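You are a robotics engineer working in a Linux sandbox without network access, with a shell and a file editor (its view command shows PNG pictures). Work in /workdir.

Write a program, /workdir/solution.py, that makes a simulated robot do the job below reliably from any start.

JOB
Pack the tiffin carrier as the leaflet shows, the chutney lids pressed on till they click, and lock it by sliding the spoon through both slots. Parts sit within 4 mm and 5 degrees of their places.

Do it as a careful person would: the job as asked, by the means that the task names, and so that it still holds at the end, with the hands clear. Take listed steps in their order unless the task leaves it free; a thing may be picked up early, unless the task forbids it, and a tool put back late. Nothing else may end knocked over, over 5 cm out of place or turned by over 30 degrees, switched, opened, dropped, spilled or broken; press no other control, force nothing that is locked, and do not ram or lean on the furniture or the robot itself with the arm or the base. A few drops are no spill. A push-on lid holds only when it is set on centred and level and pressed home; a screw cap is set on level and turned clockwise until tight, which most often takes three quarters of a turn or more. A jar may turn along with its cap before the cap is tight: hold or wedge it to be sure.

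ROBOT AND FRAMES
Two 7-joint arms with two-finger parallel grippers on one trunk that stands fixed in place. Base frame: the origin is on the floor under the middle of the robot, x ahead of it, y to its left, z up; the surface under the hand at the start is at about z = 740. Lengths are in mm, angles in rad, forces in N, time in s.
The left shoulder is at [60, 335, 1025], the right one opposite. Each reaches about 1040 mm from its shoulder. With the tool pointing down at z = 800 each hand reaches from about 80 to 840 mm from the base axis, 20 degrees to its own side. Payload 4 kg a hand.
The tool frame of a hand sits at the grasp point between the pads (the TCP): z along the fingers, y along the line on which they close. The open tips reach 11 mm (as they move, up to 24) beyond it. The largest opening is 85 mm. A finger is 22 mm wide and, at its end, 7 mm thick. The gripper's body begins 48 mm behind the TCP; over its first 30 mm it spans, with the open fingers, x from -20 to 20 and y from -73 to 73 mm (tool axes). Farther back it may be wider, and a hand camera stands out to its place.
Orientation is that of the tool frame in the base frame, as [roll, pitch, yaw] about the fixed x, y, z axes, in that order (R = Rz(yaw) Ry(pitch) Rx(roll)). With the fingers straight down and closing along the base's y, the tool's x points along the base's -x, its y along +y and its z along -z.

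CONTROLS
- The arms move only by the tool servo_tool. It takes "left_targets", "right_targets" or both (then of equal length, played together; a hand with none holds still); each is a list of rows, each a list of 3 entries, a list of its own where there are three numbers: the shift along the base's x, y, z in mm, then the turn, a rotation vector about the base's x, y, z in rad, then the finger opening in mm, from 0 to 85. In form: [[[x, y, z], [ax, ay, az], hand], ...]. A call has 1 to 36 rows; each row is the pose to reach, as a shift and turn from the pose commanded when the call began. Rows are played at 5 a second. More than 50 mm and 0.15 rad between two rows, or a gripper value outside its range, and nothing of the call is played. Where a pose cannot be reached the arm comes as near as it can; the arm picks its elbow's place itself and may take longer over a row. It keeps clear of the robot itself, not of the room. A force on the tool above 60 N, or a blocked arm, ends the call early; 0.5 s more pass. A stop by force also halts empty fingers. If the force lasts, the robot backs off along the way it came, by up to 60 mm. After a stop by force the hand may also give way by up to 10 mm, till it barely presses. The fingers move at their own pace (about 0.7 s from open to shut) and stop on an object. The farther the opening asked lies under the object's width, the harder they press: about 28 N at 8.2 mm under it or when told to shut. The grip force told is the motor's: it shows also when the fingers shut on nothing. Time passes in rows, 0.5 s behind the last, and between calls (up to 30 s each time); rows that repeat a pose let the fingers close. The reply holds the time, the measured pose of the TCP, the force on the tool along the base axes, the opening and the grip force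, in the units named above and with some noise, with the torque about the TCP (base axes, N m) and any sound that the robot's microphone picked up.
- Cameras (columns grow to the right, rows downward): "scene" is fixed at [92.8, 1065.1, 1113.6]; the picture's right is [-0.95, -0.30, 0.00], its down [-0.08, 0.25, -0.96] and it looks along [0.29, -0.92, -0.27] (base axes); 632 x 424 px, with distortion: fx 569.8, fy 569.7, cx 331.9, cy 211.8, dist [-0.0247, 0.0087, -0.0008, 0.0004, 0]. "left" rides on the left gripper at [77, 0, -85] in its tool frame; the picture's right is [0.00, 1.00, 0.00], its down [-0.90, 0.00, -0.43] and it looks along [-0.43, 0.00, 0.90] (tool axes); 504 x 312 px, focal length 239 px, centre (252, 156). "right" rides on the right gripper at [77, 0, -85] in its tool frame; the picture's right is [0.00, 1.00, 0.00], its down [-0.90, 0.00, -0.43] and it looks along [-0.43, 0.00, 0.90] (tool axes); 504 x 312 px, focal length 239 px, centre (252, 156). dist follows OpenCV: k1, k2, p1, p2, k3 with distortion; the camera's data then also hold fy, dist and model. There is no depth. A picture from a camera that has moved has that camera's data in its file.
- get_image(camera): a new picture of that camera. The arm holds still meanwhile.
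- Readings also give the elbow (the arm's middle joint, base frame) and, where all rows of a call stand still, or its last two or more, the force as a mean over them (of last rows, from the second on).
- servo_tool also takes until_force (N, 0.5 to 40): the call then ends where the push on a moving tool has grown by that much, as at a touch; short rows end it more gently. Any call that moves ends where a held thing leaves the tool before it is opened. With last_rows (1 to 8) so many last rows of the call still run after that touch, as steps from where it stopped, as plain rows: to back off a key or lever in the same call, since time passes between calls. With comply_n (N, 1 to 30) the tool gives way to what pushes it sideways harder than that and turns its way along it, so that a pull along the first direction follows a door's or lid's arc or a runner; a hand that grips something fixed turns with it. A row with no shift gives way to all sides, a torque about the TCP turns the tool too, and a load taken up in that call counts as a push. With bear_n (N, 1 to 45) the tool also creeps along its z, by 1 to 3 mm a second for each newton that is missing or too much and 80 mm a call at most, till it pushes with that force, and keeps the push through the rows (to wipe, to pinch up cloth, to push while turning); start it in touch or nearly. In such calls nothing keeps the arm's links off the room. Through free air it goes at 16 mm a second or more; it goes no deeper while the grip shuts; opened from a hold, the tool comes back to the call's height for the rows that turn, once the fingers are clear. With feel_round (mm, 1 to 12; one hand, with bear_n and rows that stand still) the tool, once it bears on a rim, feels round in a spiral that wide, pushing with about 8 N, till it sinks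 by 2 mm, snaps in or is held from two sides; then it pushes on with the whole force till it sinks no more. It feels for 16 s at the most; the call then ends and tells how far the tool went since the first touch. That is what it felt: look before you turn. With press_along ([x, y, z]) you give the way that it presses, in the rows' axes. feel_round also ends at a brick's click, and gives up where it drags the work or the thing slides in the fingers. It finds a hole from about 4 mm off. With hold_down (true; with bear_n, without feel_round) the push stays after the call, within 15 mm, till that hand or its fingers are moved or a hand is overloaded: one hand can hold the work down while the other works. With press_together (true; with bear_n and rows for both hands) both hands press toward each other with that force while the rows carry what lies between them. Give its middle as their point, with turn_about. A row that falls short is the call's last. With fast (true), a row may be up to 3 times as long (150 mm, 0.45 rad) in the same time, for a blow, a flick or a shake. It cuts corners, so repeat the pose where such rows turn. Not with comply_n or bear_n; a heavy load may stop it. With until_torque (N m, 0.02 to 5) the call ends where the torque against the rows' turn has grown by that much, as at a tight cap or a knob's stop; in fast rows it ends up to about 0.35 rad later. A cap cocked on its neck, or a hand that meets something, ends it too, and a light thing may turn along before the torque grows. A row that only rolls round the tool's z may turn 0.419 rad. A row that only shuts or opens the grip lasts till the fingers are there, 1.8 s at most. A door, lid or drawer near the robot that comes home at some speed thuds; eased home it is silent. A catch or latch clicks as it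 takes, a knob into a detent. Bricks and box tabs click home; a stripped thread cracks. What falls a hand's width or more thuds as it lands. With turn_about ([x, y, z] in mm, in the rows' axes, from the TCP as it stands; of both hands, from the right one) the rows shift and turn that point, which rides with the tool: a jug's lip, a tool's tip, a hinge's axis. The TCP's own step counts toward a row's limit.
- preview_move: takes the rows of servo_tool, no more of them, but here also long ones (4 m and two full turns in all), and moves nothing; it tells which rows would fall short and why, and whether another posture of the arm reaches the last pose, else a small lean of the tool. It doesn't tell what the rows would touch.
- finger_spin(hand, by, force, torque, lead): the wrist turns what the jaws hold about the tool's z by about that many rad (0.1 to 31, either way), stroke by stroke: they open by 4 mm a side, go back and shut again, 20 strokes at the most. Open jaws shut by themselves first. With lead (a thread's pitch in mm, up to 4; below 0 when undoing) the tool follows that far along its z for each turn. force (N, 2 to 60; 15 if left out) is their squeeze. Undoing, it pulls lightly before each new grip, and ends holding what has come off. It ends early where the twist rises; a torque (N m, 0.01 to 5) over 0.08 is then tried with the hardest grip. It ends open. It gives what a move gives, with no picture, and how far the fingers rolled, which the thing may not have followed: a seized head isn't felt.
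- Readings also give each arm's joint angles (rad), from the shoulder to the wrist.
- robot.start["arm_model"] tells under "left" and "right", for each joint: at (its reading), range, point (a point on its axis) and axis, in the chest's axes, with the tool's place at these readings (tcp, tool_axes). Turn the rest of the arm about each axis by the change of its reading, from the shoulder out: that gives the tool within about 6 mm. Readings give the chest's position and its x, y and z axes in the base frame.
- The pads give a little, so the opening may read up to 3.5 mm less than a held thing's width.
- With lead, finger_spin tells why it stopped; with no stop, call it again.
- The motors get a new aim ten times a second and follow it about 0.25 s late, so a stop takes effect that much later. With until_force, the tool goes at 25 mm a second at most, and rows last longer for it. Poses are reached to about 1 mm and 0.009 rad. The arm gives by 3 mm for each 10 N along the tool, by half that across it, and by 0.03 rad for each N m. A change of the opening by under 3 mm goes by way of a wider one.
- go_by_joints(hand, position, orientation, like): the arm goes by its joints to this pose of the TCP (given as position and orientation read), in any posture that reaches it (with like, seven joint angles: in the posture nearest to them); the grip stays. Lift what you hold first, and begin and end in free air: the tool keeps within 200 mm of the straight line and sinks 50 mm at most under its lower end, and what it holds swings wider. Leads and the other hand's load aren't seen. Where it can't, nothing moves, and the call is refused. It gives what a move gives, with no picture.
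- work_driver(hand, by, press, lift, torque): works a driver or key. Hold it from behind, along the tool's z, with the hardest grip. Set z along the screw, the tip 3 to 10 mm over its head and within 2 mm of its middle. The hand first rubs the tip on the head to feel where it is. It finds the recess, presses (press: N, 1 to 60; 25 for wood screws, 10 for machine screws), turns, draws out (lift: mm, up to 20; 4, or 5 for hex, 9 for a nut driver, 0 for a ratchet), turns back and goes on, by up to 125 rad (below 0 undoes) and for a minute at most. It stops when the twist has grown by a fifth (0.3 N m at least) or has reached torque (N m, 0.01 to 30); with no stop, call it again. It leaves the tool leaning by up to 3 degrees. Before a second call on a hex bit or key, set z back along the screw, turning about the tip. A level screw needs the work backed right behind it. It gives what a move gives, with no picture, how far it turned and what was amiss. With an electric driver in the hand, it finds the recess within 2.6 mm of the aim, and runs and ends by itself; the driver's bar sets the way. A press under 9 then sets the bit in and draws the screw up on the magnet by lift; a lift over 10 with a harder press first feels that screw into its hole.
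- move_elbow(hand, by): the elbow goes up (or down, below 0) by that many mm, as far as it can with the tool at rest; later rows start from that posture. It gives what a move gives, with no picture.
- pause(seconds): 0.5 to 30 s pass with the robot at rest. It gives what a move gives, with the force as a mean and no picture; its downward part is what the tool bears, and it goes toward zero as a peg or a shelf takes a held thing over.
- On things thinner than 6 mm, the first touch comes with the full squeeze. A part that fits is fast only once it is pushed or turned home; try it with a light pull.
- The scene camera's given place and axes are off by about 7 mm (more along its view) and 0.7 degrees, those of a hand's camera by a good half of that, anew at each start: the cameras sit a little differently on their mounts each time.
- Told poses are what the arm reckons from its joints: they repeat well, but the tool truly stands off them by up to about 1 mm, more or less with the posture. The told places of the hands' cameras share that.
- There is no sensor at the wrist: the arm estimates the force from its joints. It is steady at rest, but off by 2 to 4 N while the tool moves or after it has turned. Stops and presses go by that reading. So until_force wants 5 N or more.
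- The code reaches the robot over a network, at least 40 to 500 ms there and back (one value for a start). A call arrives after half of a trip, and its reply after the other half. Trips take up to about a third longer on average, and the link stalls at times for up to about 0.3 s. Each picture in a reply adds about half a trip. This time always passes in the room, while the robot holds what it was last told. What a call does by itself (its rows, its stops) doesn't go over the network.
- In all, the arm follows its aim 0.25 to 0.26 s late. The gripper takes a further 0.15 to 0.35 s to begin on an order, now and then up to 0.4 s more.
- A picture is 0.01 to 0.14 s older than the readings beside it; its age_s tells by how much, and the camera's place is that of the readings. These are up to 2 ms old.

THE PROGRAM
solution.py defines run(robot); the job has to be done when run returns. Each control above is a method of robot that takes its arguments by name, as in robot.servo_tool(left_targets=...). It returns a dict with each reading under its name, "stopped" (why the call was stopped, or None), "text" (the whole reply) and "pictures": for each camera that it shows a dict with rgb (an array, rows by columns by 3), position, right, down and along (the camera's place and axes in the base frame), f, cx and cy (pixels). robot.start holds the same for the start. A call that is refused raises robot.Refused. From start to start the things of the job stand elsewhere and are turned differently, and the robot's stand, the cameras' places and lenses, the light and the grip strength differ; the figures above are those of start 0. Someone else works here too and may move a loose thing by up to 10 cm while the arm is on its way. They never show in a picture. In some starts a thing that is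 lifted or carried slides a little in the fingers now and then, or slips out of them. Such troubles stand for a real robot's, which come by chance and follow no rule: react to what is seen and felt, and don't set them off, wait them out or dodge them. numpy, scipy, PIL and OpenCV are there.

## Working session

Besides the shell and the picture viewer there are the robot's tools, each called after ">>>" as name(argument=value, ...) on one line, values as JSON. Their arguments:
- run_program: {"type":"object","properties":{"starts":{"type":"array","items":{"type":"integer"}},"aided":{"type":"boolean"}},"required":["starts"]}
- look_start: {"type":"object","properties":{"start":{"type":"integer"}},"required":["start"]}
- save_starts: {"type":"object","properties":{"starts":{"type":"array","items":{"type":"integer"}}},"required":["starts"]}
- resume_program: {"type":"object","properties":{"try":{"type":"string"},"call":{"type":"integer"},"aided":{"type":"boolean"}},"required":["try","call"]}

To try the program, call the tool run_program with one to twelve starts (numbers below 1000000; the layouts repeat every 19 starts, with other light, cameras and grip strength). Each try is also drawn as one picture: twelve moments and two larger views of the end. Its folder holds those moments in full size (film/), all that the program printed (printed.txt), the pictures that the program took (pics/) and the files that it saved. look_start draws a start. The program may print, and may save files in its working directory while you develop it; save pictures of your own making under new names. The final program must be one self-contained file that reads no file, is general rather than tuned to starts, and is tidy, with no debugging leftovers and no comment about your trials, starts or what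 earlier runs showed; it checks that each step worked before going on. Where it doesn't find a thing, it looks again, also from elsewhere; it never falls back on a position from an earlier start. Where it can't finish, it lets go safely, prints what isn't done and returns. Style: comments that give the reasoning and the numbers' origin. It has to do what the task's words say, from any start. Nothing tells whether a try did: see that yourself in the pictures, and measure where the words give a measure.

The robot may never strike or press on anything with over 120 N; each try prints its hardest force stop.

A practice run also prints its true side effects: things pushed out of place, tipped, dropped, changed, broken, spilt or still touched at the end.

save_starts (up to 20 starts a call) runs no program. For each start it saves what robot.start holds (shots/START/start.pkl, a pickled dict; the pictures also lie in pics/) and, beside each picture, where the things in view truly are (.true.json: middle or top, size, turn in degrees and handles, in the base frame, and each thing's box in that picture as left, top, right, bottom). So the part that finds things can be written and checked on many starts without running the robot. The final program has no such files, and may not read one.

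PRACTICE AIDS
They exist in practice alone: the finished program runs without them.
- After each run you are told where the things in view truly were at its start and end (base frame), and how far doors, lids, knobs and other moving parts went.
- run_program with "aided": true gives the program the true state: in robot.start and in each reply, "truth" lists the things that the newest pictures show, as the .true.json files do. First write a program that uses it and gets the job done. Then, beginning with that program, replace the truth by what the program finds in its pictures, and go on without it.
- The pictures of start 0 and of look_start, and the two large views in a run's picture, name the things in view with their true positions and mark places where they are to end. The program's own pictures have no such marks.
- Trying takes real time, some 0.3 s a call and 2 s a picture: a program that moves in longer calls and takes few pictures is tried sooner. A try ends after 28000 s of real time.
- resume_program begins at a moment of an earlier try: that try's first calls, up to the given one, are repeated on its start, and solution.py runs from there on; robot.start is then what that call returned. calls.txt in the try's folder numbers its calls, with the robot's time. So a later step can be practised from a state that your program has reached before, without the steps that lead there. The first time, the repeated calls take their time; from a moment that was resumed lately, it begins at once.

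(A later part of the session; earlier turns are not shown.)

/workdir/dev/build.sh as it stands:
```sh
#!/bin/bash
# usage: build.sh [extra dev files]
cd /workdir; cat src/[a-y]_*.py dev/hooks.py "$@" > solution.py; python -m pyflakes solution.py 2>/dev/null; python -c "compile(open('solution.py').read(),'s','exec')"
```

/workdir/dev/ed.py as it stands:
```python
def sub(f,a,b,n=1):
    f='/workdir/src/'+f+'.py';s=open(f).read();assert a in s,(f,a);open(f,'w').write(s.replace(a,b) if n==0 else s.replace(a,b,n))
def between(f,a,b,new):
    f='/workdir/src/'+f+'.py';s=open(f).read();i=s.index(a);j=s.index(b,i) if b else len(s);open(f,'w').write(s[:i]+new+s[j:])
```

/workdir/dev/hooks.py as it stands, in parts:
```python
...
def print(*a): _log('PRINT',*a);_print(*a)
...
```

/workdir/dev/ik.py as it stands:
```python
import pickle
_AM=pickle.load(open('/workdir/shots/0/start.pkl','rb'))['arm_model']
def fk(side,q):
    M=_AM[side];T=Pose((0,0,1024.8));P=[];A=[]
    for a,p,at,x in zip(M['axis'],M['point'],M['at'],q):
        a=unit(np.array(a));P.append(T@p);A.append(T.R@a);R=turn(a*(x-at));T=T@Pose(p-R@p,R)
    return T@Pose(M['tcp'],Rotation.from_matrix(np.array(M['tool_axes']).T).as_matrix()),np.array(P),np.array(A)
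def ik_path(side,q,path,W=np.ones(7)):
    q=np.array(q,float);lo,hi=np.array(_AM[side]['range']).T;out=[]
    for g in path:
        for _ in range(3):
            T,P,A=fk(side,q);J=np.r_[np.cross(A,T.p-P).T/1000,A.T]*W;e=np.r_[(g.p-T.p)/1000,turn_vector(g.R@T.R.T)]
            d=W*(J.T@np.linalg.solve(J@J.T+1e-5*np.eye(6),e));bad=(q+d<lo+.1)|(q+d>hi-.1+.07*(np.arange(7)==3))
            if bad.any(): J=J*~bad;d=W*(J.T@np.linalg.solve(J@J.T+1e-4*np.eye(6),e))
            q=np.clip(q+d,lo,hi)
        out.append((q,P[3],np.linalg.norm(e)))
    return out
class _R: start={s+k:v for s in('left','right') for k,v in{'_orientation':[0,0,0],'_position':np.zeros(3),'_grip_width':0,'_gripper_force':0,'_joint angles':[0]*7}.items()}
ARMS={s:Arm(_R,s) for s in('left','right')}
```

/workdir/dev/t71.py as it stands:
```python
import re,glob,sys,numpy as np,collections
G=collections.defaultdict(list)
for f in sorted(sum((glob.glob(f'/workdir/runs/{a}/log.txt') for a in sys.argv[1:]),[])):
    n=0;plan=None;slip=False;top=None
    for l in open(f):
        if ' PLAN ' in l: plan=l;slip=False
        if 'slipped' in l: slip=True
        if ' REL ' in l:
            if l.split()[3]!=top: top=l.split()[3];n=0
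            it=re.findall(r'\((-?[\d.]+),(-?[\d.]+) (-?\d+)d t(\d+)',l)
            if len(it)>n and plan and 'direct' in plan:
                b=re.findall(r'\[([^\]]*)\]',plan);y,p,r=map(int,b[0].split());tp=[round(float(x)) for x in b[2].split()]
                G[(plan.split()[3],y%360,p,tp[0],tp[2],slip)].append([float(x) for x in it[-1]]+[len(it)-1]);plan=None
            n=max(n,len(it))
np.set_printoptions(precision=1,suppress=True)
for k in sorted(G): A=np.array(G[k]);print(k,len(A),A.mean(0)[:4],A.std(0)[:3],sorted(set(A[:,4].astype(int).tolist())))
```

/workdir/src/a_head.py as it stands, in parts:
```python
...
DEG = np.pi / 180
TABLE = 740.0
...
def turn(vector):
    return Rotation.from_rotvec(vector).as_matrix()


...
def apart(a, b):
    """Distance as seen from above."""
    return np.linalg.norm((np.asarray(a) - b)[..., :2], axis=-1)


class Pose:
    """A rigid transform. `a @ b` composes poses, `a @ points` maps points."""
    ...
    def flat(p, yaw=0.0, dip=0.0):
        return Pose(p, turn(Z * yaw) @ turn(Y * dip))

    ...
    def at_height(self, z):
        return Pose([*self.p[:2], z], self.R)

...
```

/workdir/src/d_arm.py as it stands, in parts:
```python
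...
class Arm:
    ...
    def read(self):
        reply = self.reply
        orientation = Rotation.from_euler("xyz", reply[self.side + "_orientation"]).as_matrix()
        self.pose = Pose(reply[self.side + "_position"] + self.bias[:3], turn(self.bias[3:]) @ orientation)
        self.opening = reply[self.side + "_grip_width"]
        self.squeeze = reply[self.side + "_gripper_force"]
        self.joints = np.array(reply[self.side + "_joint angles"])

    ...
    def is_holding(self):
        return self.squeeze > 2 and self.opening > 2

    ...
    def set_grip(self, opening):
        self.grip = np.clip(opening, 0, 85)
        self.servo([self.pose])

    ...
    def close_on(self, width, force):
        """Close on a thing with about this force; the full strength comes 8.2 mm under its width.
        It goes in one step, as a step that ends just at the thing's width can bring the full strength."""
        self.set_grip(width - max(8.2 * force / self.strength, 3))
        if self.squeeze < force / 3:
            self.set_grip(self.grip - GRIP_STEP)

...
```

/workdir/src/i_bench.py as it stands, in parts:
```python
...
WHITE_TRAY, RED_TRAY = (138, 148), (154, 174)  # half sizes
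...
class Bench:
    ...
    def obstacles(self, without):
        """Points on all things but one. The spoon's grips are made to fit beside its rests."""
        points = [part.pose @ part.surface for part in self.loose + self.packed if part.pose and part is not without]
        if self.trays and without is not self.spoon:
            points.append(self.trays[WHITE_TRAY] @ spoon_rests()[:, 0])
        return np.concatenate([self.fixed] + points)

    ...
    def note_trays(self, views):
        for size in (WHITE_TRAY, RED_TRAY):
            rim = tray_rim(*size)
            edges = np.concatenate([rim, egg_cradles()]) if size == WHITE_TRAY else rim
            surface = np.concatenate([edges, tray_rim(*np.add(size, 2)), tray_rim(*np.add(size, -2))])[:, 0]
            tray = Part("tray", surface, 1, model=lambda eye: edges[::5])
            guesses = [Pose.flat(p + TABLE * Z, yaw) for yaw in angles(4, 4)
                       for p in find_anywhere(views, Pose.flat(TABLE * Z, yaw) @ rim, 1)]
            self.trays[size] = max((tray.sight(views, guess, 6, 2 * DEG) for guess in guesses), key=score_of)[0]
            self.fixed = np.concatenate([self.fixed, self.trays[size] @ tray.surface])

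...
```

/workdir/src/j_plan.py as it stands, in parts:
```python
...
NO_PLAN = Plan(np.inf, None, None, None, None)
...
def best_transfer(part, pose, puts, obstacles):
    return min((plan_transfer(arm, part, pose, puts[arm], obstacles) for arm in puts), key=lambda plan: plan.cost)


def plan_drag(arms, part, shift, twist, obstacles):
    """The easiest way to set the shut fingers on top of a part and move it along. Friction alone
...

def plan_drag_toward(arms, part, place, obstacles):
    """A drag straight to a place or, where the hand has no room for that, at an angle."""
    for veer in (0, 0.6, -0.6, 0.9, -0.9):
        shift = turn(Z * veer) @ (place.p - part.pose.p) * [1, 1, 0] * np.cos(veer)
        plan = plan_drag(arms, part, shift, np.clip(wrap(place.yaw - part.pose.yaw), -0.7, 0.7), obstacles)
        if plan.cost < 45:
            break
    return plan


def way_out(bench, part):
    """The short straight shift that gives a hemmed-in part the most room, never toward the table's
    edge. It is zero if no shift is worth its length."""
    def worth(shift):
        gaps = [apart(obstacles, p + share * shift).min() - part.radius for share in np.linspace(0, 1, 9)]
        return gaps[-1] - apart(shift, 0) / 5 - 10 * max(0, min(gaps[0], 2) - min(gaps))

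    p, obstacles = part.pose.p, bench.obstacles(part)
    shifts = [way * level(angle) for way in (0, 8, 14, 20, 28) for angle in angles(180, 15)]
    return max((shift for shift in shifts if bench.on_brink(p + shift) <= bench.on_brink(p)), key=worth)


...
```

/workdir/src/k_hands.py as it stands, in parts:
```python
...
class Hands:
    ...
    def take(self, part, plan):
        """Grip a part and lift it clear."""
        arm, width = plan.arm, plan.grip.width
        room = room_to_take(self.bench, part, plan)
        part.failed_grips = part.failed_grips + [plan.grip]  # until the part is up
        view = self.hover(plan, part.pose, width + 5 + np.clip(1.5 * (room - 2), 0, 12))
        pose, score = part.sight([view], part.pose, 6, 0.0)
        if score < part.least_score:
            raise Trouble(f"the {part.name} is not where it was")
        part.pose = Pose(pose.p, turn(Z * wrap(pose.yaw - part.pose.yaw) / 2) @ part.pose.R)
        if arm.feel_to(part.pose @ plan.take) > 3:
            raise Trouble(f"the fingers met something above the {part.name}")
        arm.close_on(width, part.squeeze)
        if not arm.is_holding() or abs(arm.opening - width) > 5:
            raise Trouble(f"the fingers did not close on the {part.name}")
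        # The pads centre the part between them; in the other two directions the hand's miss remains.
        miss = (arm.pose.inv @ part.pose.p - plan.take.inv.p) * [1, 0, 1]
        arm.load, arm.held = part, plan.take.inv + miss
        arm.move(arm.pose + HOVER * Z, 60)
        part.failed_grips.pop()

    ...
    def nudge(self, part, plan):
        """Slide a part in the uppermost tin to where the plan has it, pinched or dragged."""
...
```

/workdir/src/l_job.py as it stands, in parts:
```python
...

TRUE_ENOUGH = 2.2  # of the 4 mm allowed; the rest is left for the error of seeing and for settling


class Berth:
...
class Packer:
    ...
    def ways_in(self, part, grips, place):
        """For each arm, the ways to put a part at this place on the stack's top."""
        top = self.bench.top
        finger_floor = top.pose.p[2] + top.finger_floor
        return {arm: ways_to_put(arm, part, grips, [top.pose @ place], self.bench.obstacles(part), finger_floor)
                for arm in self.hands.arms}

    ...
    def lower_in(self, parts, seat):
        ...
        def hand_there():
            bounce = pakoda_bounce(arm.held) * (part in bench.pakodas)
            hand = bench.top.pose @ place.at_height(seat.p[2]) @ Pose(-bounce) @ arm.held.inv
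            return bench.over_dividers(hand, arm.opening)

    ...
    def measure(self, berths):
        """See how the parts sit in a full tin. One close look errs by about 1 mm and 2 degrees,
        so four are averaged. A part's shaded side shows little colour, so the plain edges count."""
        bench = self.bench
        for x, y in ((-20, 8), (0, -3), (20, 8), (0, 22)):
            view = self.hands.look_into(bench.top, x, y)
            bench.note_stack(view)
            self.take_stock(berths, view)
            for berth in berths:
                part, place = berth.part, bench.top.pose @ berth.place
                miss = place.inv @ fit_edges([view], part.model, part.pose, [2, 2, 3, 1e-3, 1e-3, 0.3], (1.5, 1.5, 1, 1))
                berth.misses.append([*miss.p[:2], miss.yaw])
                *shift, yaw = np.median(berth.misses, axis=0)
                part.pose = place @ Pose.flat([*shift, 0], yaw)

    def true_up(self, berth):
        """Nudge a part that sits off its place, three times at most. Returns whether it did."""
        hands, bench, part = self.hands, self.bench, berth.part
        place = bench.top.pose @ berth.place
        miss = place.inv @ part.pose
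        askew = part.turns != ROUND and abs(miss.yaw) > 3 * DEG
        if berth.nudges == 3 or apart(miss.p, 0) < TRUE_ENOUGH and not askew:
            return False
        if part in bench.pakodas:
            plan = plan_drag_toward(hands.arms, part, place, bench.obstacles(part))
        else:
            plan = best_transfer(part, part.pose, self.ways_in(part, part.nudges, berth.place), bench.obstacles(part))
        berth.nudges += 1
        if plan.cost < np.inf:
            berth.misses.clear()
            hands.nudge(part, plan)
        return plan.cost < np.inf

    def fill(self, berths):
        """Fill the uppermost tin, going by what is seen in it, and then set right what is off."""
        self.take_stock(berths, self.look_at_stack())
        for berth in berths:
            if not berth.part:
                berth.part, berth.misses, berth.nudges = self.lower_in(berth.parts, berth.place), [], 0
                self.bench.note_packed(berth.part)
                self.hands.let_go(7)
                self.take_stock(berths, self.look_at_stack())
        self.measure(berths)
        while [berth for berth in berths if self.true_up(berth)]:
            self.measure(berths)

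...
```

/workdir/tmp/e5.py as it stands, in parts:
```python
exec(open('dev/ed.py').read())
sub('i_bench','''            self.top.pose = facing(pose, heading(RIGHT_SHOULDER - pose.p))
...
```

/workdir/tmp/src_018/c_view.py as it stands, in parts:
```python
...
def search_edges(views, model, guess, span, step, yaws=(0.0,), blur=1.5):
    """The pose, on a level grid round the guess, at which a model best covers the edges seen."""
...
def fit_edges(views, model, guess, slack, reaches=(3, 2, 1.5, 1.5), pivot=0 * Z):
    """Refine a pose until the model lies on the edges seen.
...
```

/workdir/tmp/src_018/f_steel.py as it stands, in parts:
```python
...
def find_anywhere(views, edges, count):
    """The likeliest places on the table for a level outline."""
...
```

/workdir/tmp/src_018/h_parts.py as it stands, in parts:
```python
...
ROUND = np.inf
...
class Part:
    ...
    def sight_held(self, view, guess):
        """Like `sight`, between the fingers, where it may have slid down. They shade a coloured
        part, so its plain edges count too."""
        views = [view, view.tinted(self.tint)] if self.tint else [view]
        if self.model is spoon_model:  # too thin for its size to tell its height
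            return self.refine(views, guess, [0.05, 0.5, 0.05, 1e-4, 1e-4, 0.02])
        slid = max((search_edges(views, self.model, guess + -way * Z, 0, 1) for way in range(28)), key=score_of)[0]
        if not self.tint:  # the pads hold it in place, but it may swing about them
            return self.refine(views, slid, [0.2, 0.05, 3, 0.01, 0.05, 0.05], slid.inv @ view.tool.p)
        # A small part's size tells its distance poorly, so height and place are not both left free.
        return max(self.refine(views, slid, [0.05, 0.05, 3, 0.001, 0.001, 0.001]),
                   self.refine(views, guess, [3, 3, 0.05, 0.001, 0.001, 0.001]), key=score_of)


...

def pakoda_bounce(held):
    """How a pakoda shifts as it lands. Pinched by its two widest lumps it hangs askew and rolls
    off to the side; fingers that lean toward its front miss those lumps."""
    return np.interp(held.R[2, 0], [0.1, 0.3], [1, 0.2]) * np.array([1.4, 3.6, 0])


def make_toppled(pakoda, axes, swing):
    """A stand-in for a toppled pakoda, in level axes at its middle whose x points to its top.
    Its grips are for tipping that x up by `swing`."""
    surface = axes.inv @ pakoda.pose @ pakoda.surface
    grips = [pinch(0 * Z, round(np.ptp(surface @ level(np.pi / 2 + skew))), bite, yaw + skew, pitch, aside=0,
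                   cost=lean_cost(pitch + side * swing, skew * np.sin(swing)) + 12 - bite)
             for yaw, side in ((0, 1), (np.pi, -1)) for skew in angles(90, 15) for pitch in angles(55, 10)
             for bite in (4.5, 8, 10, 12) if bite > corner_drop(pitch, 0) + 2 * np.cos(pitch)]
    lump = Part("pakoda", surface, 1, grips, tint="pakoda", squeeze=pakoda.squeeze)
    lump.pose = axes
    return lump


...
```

```bash
cd /workdir && python - <<'EOF'
exec(open('dev/ed.py').read())
sub('d_arm','''        It goes in one step, as a step that ends just at the thing's width can bring the full strength."""
        self.set_grip(width - max(8.2 * force / self.strength, 3))''','''        A step that ends barely under a soft thing's width can bring the full strength too, and
        dent it. So it goes well under in one step."""
        self.set_grip(width - max(8.2 * force / self.strength, 4.5))''')
sub('k_hands','if not arm.is_holding() or abs(arm.opening - width) > 5:','if not (arm.is_holding() and -8 < arm.opening - width < 5):')
sub('h_parts','''        slid = max((search_edges(views, self.model, guess + -way * Z, 0, 1) for way in range(28)), key=score_of)[0]
''','''        rises = range(-27, 1 if self.tint else 9)  # steel that stood on a tray's rim sits higher
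        slid = max((search_edges(views, self.model, guess + rise * Z, 0, 1) for rise in rises), key=score_of)[0]
''')
sub('i_bench','''                       for p in find_anywhere(views, Pose.flat(TABLE * Z, yaw) @ rim, 1)]''','''                       for p in find_anywhere(views, Pose.flat(TABLE * Z, yaw) @ rim, 3)
                       if size == WHITE_TRAY or apart(p, self.trays[WHITE_TRAY].p) > 250]''')
between('h_parts','def pakoda_bounce','def make_toppled','''def pakoda_bounce(held):
    """How a pakoda moves as it lands. Pinched by its two widest lumps it hangs askew and rolls
    off to the side; fingers that lean toward its front miss those lumps."""
    side, yaw = (np.interp(held.R[2, 0], [0.1, 0.3], ends) for ends in ([3.1, 0.6], [2.5 * DEG, -1 * DEG]))
    return Pose.flat((0.3, side, 0), yaw)


''')
sub('l_job','''            bounce = pakoda_bounce(arm.held) * (part in bench.pakodas)
            hand = bench.top.pose @ place.at_height(seat.p[2]) @ Pose(-bounce) @ arm.held.inv''','''            bounce = pakoda_bounce(arm.held) if part in bench.pakodas else Pose()
            hand = bench.top.pose @ place.at_height(seat.p[2]) @ bounce.inv @ arm.held.inv''')
EOF
cat dev/ed.py; grep -n -B2 -A9 "^def pakoda_bounce" src/h_parts.py; python dev/t71.py '016*' '017*' '015*' | grep -v pakoda | cut -c1-110 | head -40
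```

```text
def sub(f,a,b,n=1):
    f='/workdir/src/'+f+'.py';s=open(f).read();assert a in s,(f,a);open(f,'w').write(s.replace(a,b) if n==0 else s.replace(a,b,n))
def between(f,a,b,new):
    f='/workdir/src/'+f+'.py';s=open(f).read();i=s.index(a);j=s.index(b,i) if b else len(s);open(f,'w').write(s[:i]+new+s[j:])
177-
178-
179:def pakoda_bounce(held):
180-    """How a pakoda moves as it lands. Pinched by its two widest lumps it hangs askew and rolls
181-    off to the side; fingers that lean toward its front miss those lumps."""
182-    side, yaw = (np.interp(held.R[2, 0], [0.1, 0.3], ends) for ends in ([3.1, 0.6], [2.5 * DEG, -1 * DEG]))
183-    return Pose.flat((0.3, side, 0), yaw)
184-
185-
186-def make_toppled(pakoda, axes, swing):
187-    """A stand-in for a toppled pakoda, in level axes at its middle whose x points to its top.
188-    Its grips are for tipping that x up by `swing`."""Traceback (most recent call last):
  File "/workdir/dev/t71.py", line 12, in <module>
    b=re.findall(r'\[([^\]]*)\]',plan);y,p,r=map(int,b[0].split());tp=[round(float(x)) for x in b[2].split()]
                                                                                                ~^^^
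IndexError: list index out of range
```

```bash
cd /workdir && for d in runs/01[4-7]*; do a=$(grep "REL yellow" $d/log.txt | tail -1 | cut -d'(' -f2-); b=$(grep "REL green" $d/log.txt | tail -1 | cut -d'(' -f2- | sed 's/ -\?[0-9]*d t/ t/g; s/ -\?[0-9]*)/)/g'); [ -n "$a" ] && echo "${d:5} ($a  ($b"; done; grep -n -A12 "def sighting" tmp/src_018/l_job.py
```

```text
014_start11 (2.4,-0.0 -3d t2|1.5,-0.4 -0) (0.8,0.5 3d t2|1.0,0.4 2)  (0.4,-0.5 t0|-0.7,1.6) (-1.4,0.7 t0|-1.6,1.5)
014_start12 (-0.9,-0.0 1d t2|-0.8,-0.2 1) (-0.1,-1.0 1d t2|-1.0,-0.6 1)  (0.0,-0.6 t0|-0.1,-0.0) (0.0,-0.4 t0|0.5,0.0)
014_start13 (0.6,-1.0 -1d t2|-0.0,-0.7 -0) (0.5,-2.0 1d t2|-0.4,-1.2 1)  (1.0,-0.5 t0|-0.6,0.5) (-1.0,-0.5 t0|-0.6,-0.5)
014_start16 (-0.1,-0.5 -1d t2|0.1,-1.1 -0) (-0.7,-0.7 -1d t2|-0.4,-0.2 -2)  (0.2,1.0 t0|-0.0,0.0) (-1.6,0.8 t0|-1.6,0.6)
014_start17 (2.2,-0.1 -3d t2|2.0,0.2 -2) (0.9,0.8 0d t2|1.1,0.9 1)  (-0.1,-0.2 t0|0.4,-0.6) (0.1,0.2 t0|0.0,0.3)
014_start18 (-0.6,-2.0 2d t2|-0.2,-0.9 1) (-0.3,-0.1 -2d t2|-0.2,0.7 -2)  (-0.0,-0.7 t0|-0.4,-0.6) (0.1,-0.3 t0|0.4,-0.0)
015_start52 (2.3,-0.1 -1d t2|0.8,0.1 1) (0.6,-1.1 -1d t2|-0.3,-1.0 -2)  (-0.1,0.4 t0|-0.4,-0.5) (-1.9,-0.2 t0|-1.5,0.4)
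015_start57 (1.9,0.0 -2d t2|1.4,-0.7 1) (1.2,0.5 0d t2|0.4,-0.4 1)  (0.6,-0.1 t0|2.0,-1.0) (-1.6,0.2 t0|1.2,-1.1)
015_start60 (-0.1,1.5 1d t2|0.1,0.6 -0) (-0.1,-0.5 0d t2|0.0,0.6 -3)  (0.4,-0.0 t0|-0.9,1.3) (-0.4,0.0 t0|-0.3,0.5)
015_start64 (0.4,-2.0 -1d t2|0.2,-1.9 0) (1.5,-1.0 2d t2|1.4,-0.2 2)  (1.0,-0.5 t0|-0.9,-0.0) (-0.0,-0.6 t0|0.6,1.4)
015_start66 (0.5,-0.8 2d t2|0.1,-0.6 -1) (0.6,-0.1 3d t2|0.8,0.3 2)  (1.9,0.4 t0|0.7,-1.2) (-0.9,-0.3 t0|-0.7,-0.2)
015_start67 (1.5,1.2 1d t2|0.7,0.2 -1) (2.4,0.5 0d t2|1.2,0.8 -2)  (1.9,-0.2 t0|1.3,-0.8) (0.3,0.5 t0|-0.0,-0.3)
```

```bash
cd /workdir && python - <<'EOF'
import re,glob
for f in sorted(glob.glob('/workdir/runs/01[3-9]*/log.txt')):
    L=open(f).read().split('\n');out=[];n=0
    for i,l in enumerate(L):
        if ' PLAN ' in l: n+=1
        if 'slipped out' in l:
            k=i
            while not re.search(r'grip -?[\d.]+ ->',L[k]): k-=1
            looks=[x for x in L[k:i] if ' look ' in x];z=re.findall(r'\[([^\]]*)\]',looks[-1])[0].split()[2] if looks else ''
            out.append(f"#{n} {l.split('the ')[1][:7]} +{int(l.split('s')[0])-int(L[k].split('s')[0])}s {L[k].split()[6]}N L{len(looks)} {z[:4]}{'T' if 'thud' in L[i-1] else ''};")
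    print(f[14:-8].replace('start',''),*out,end=' | ')
EOF
```

```text
013_3 | 013_38 | 013_39 | 013_40 | 013_42 #3 pakoda  +2s 11.2N L0 ; #9 pakoda  +2s 9.1N L0 ; | 013_43 | 013_44 #2 pakoda  +20s 9.4N L2 843.; #10 pakoda  +3s 11.1N L0 ; | 013_46 | 013_47 | 014_1 | 014_11 | 014_12 | 014_13 | 014_16 #2 pakoda  +7s 9.9N L0 ; #9 pakoda  +7s 8.8N L0 T; | 014_17 #5 pakoda  +6s 9.8N L0 T; | 014_18 | 014_2 | 014_4 | 014_5 | 014_6 | 014_8 #2 pakoda  +7s 5.2N L0 T; | 015_52 | 015_53 | 015_57 | 015_58 | 015_59 | 015_60 | 015_61 | 015_62 | 015_63 | 015_64 | 015_66 #2 pakoda  +2s 8.4N L0 ; #6 pakoda  +8s 5.7N L0 T; | 015_67 #7 pakoda  +22s 10.0N L2 841.; | 016_17 | 016_52 | 016_53 | 016_57 | 016_58 | 016_59 | 016_60 | 016_61 #1 pakoda  +8s 9.8N L0 ; | 017_17 #6 pakoda  +7s 11.1N L0 ; #11 pakoda  +22s 9.1N L2 841.; | 017_52 | 017_53 | 017_58 | 017_60 | 018_68 | 018_69 | 018_70 #1 red tin +3s 35.8N L0 ; | 018_71 #8 pakoda  +2s 9.4N L0 ; | 018_72 #10 pakoda  +2s 9.4N L0 ; | 018_73 #10 egg sli +3s 21.7N L0 ; | 018_74 #2 pakoda  +5s 4.7N L0 ; | 018_75 #3 pakoda  +3s 11.0N L0 ; | 018_76 #4 pakoda  +1s 14.3N L0 ; #23 tiffin  +3s 43.9N L0 ; | 018_77 | 018_78 #7 pakoda  +18s 7.5N L2 841.; | 018_79 #6 pakoda  +24s 8.0N L2 844.; | 019_0 #3 pakoda  +14s 7.2N L1 1000T; | 019_1 | 019_10 | 019_11 | 019_2 | 019_3 #3 pakoda  +2s 4.9N L0 ; | 019_4 #1 red tin +2s 39.8N L0 ; #4 pakoda  +2s 8.5N L0 ; | 019_5 #3 pakoda  +1s 19.8N L0 ; | 019_6 | 019_7 #2 pakoda  +1s 36.7N L0 ; | 019_8 #1 red tin +7s 34.7N L1 846.T; | 019_9 #2 pakoda  +7s 6.4N L0 T; | 
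```

```bash
cd /workdir && python - <<'EOF'
exec(open('dev/ed.py').read())
sub('l_job','''TRUE_ENOUGH = 2.2  # of the 4 mm allowed; the rest is left for the error of seeing and for settling

''','''MOST_OFF, MOST_ASKEW = 4.0, 5 * DEG  # what the job allows

''')
sub('l_job','''                miss = place.inv @ fit_edges([view], part.model, part.pose, [2, 2, 3, 1e-3, 1e-3, 0.3], (1.5, 1.5, 1, 1))
''','''                slack = [2, 2, 3, 0.001, 0.001, 0.001 if part.turns == ROUND else 0.3]
                miss = place.inv @ fit_edges([view], part.model, part.pose, slack, (1.5, 1.5, 1, 1))
''')
between('l_job','    def true_up','    def fill','''    def true_up(self, berth):
        """Nudge a part that sits off its place; returns whether it did. The limits leave room for
        the error of seeing, but a pot's ring gives it 2.4 mm of play. Turning a part also shifts
        it, so the last two of eight nudges only shift."""
        hands, bench, part = self.hands, self.bench, berth.part
        *shift, yaw = np.median(berth.misses, axis=0) * [1, 1, part.turns != ROUND]
        off, askew = np.hypot(*shift), abs(yaw) > MOST_ASKEW - DEG and berth.nudges < 6
        if off < (3.2 if part.turns == ROUND else 2.2) and not askew:
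            return False
        if berth.nudges >= 8:
            plan = NO_PLAN
        elif part in bench.pakodas:  # dragged, it follows about half of the fingers' turn
            twist = np.clip(-1.5 * yaw, -0.4, 0.4) * askew
            plan = plan_drag_toward(hands.arms, part, bench.top.pose @ berth.place.p, twist, bench.obstacles(part))
        else:
            plan = best_transfer(part, part.pose, self.ways_in(part, part.nudges, berth.place), bench.obstacles(part))
        if plan.cost < np.inf:
            berth.misses, berth.nudges = [], berth.nudges + 1
            hands.nudge(part, plan)
        elif off > MOST_OFF or abs(yaw) > MOST_ASKEW:
            print(f"Not done: a {part.name} stays {off:.1f} mm and {abs(yaw) / DEG:.0f} degrees off its place")
        return plan.cost < np.inf

''')
between('j_plan','def plan_drag_toward','def way_out','''def plan_drag_toward(arms, part, point, twist, obstacles):
    """A drag straight to a point or, where the hand has no room for that, at an angle."""
    for veer in (0, 0.6, -0.6, 0.9, -0.9):
        shift = turn(Z * veer) @ (point - part.pose.p) * [1, 1, 0] * np.cos(veer)
        plan = plan_drag(arms, part, shift, twist, obstacles)
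        if plan.cost < 45:
            break
    return plan


''')
EOF
awk 'length>120{print FILENAME": "FNR}' src/*.py; (timeout 500 python dev/mock.py 1 & timeout 500 python dev/mock.py 6; wait) 2>&1 | cut -c1-250
```

```text
6 sim 1501 pics 125 low 1202 q7 2.71 redL2 pakL25 pakR24 pakL25 pakL26 pakL14 pakL27 pakL14 yelL0 eggL11 eggL12 greL0 greL3 redR7 greR2* greL2 redR4 tifL0 spoR6 (43s)
  GAP 150 thread/advance/feel_to
  GAP 147 thread/feel_to
  GAP 147 thread/set_grip
1 sim 1526 pics 123 low 1210 q7 2.64 redL2 pakL25 pakR25 pakR25 pakL26 pakR18 pakL4* pakL14 yelL0 eggL7 eggR7 greL0 greR3 redL2 greR5 redR2 tifL0 spoR4 (52s)
  GAP 150 thread/feel_to
  GAP 150 thread/set_grip
```

```bash
cd /workdir && dev/build.sh && rm -rf tmp/src_021 && cp -r src tmp/src_021 && df -h /workdir | tail -1
```

```text
/dev/vda        252G   11G   72G  13% /
```

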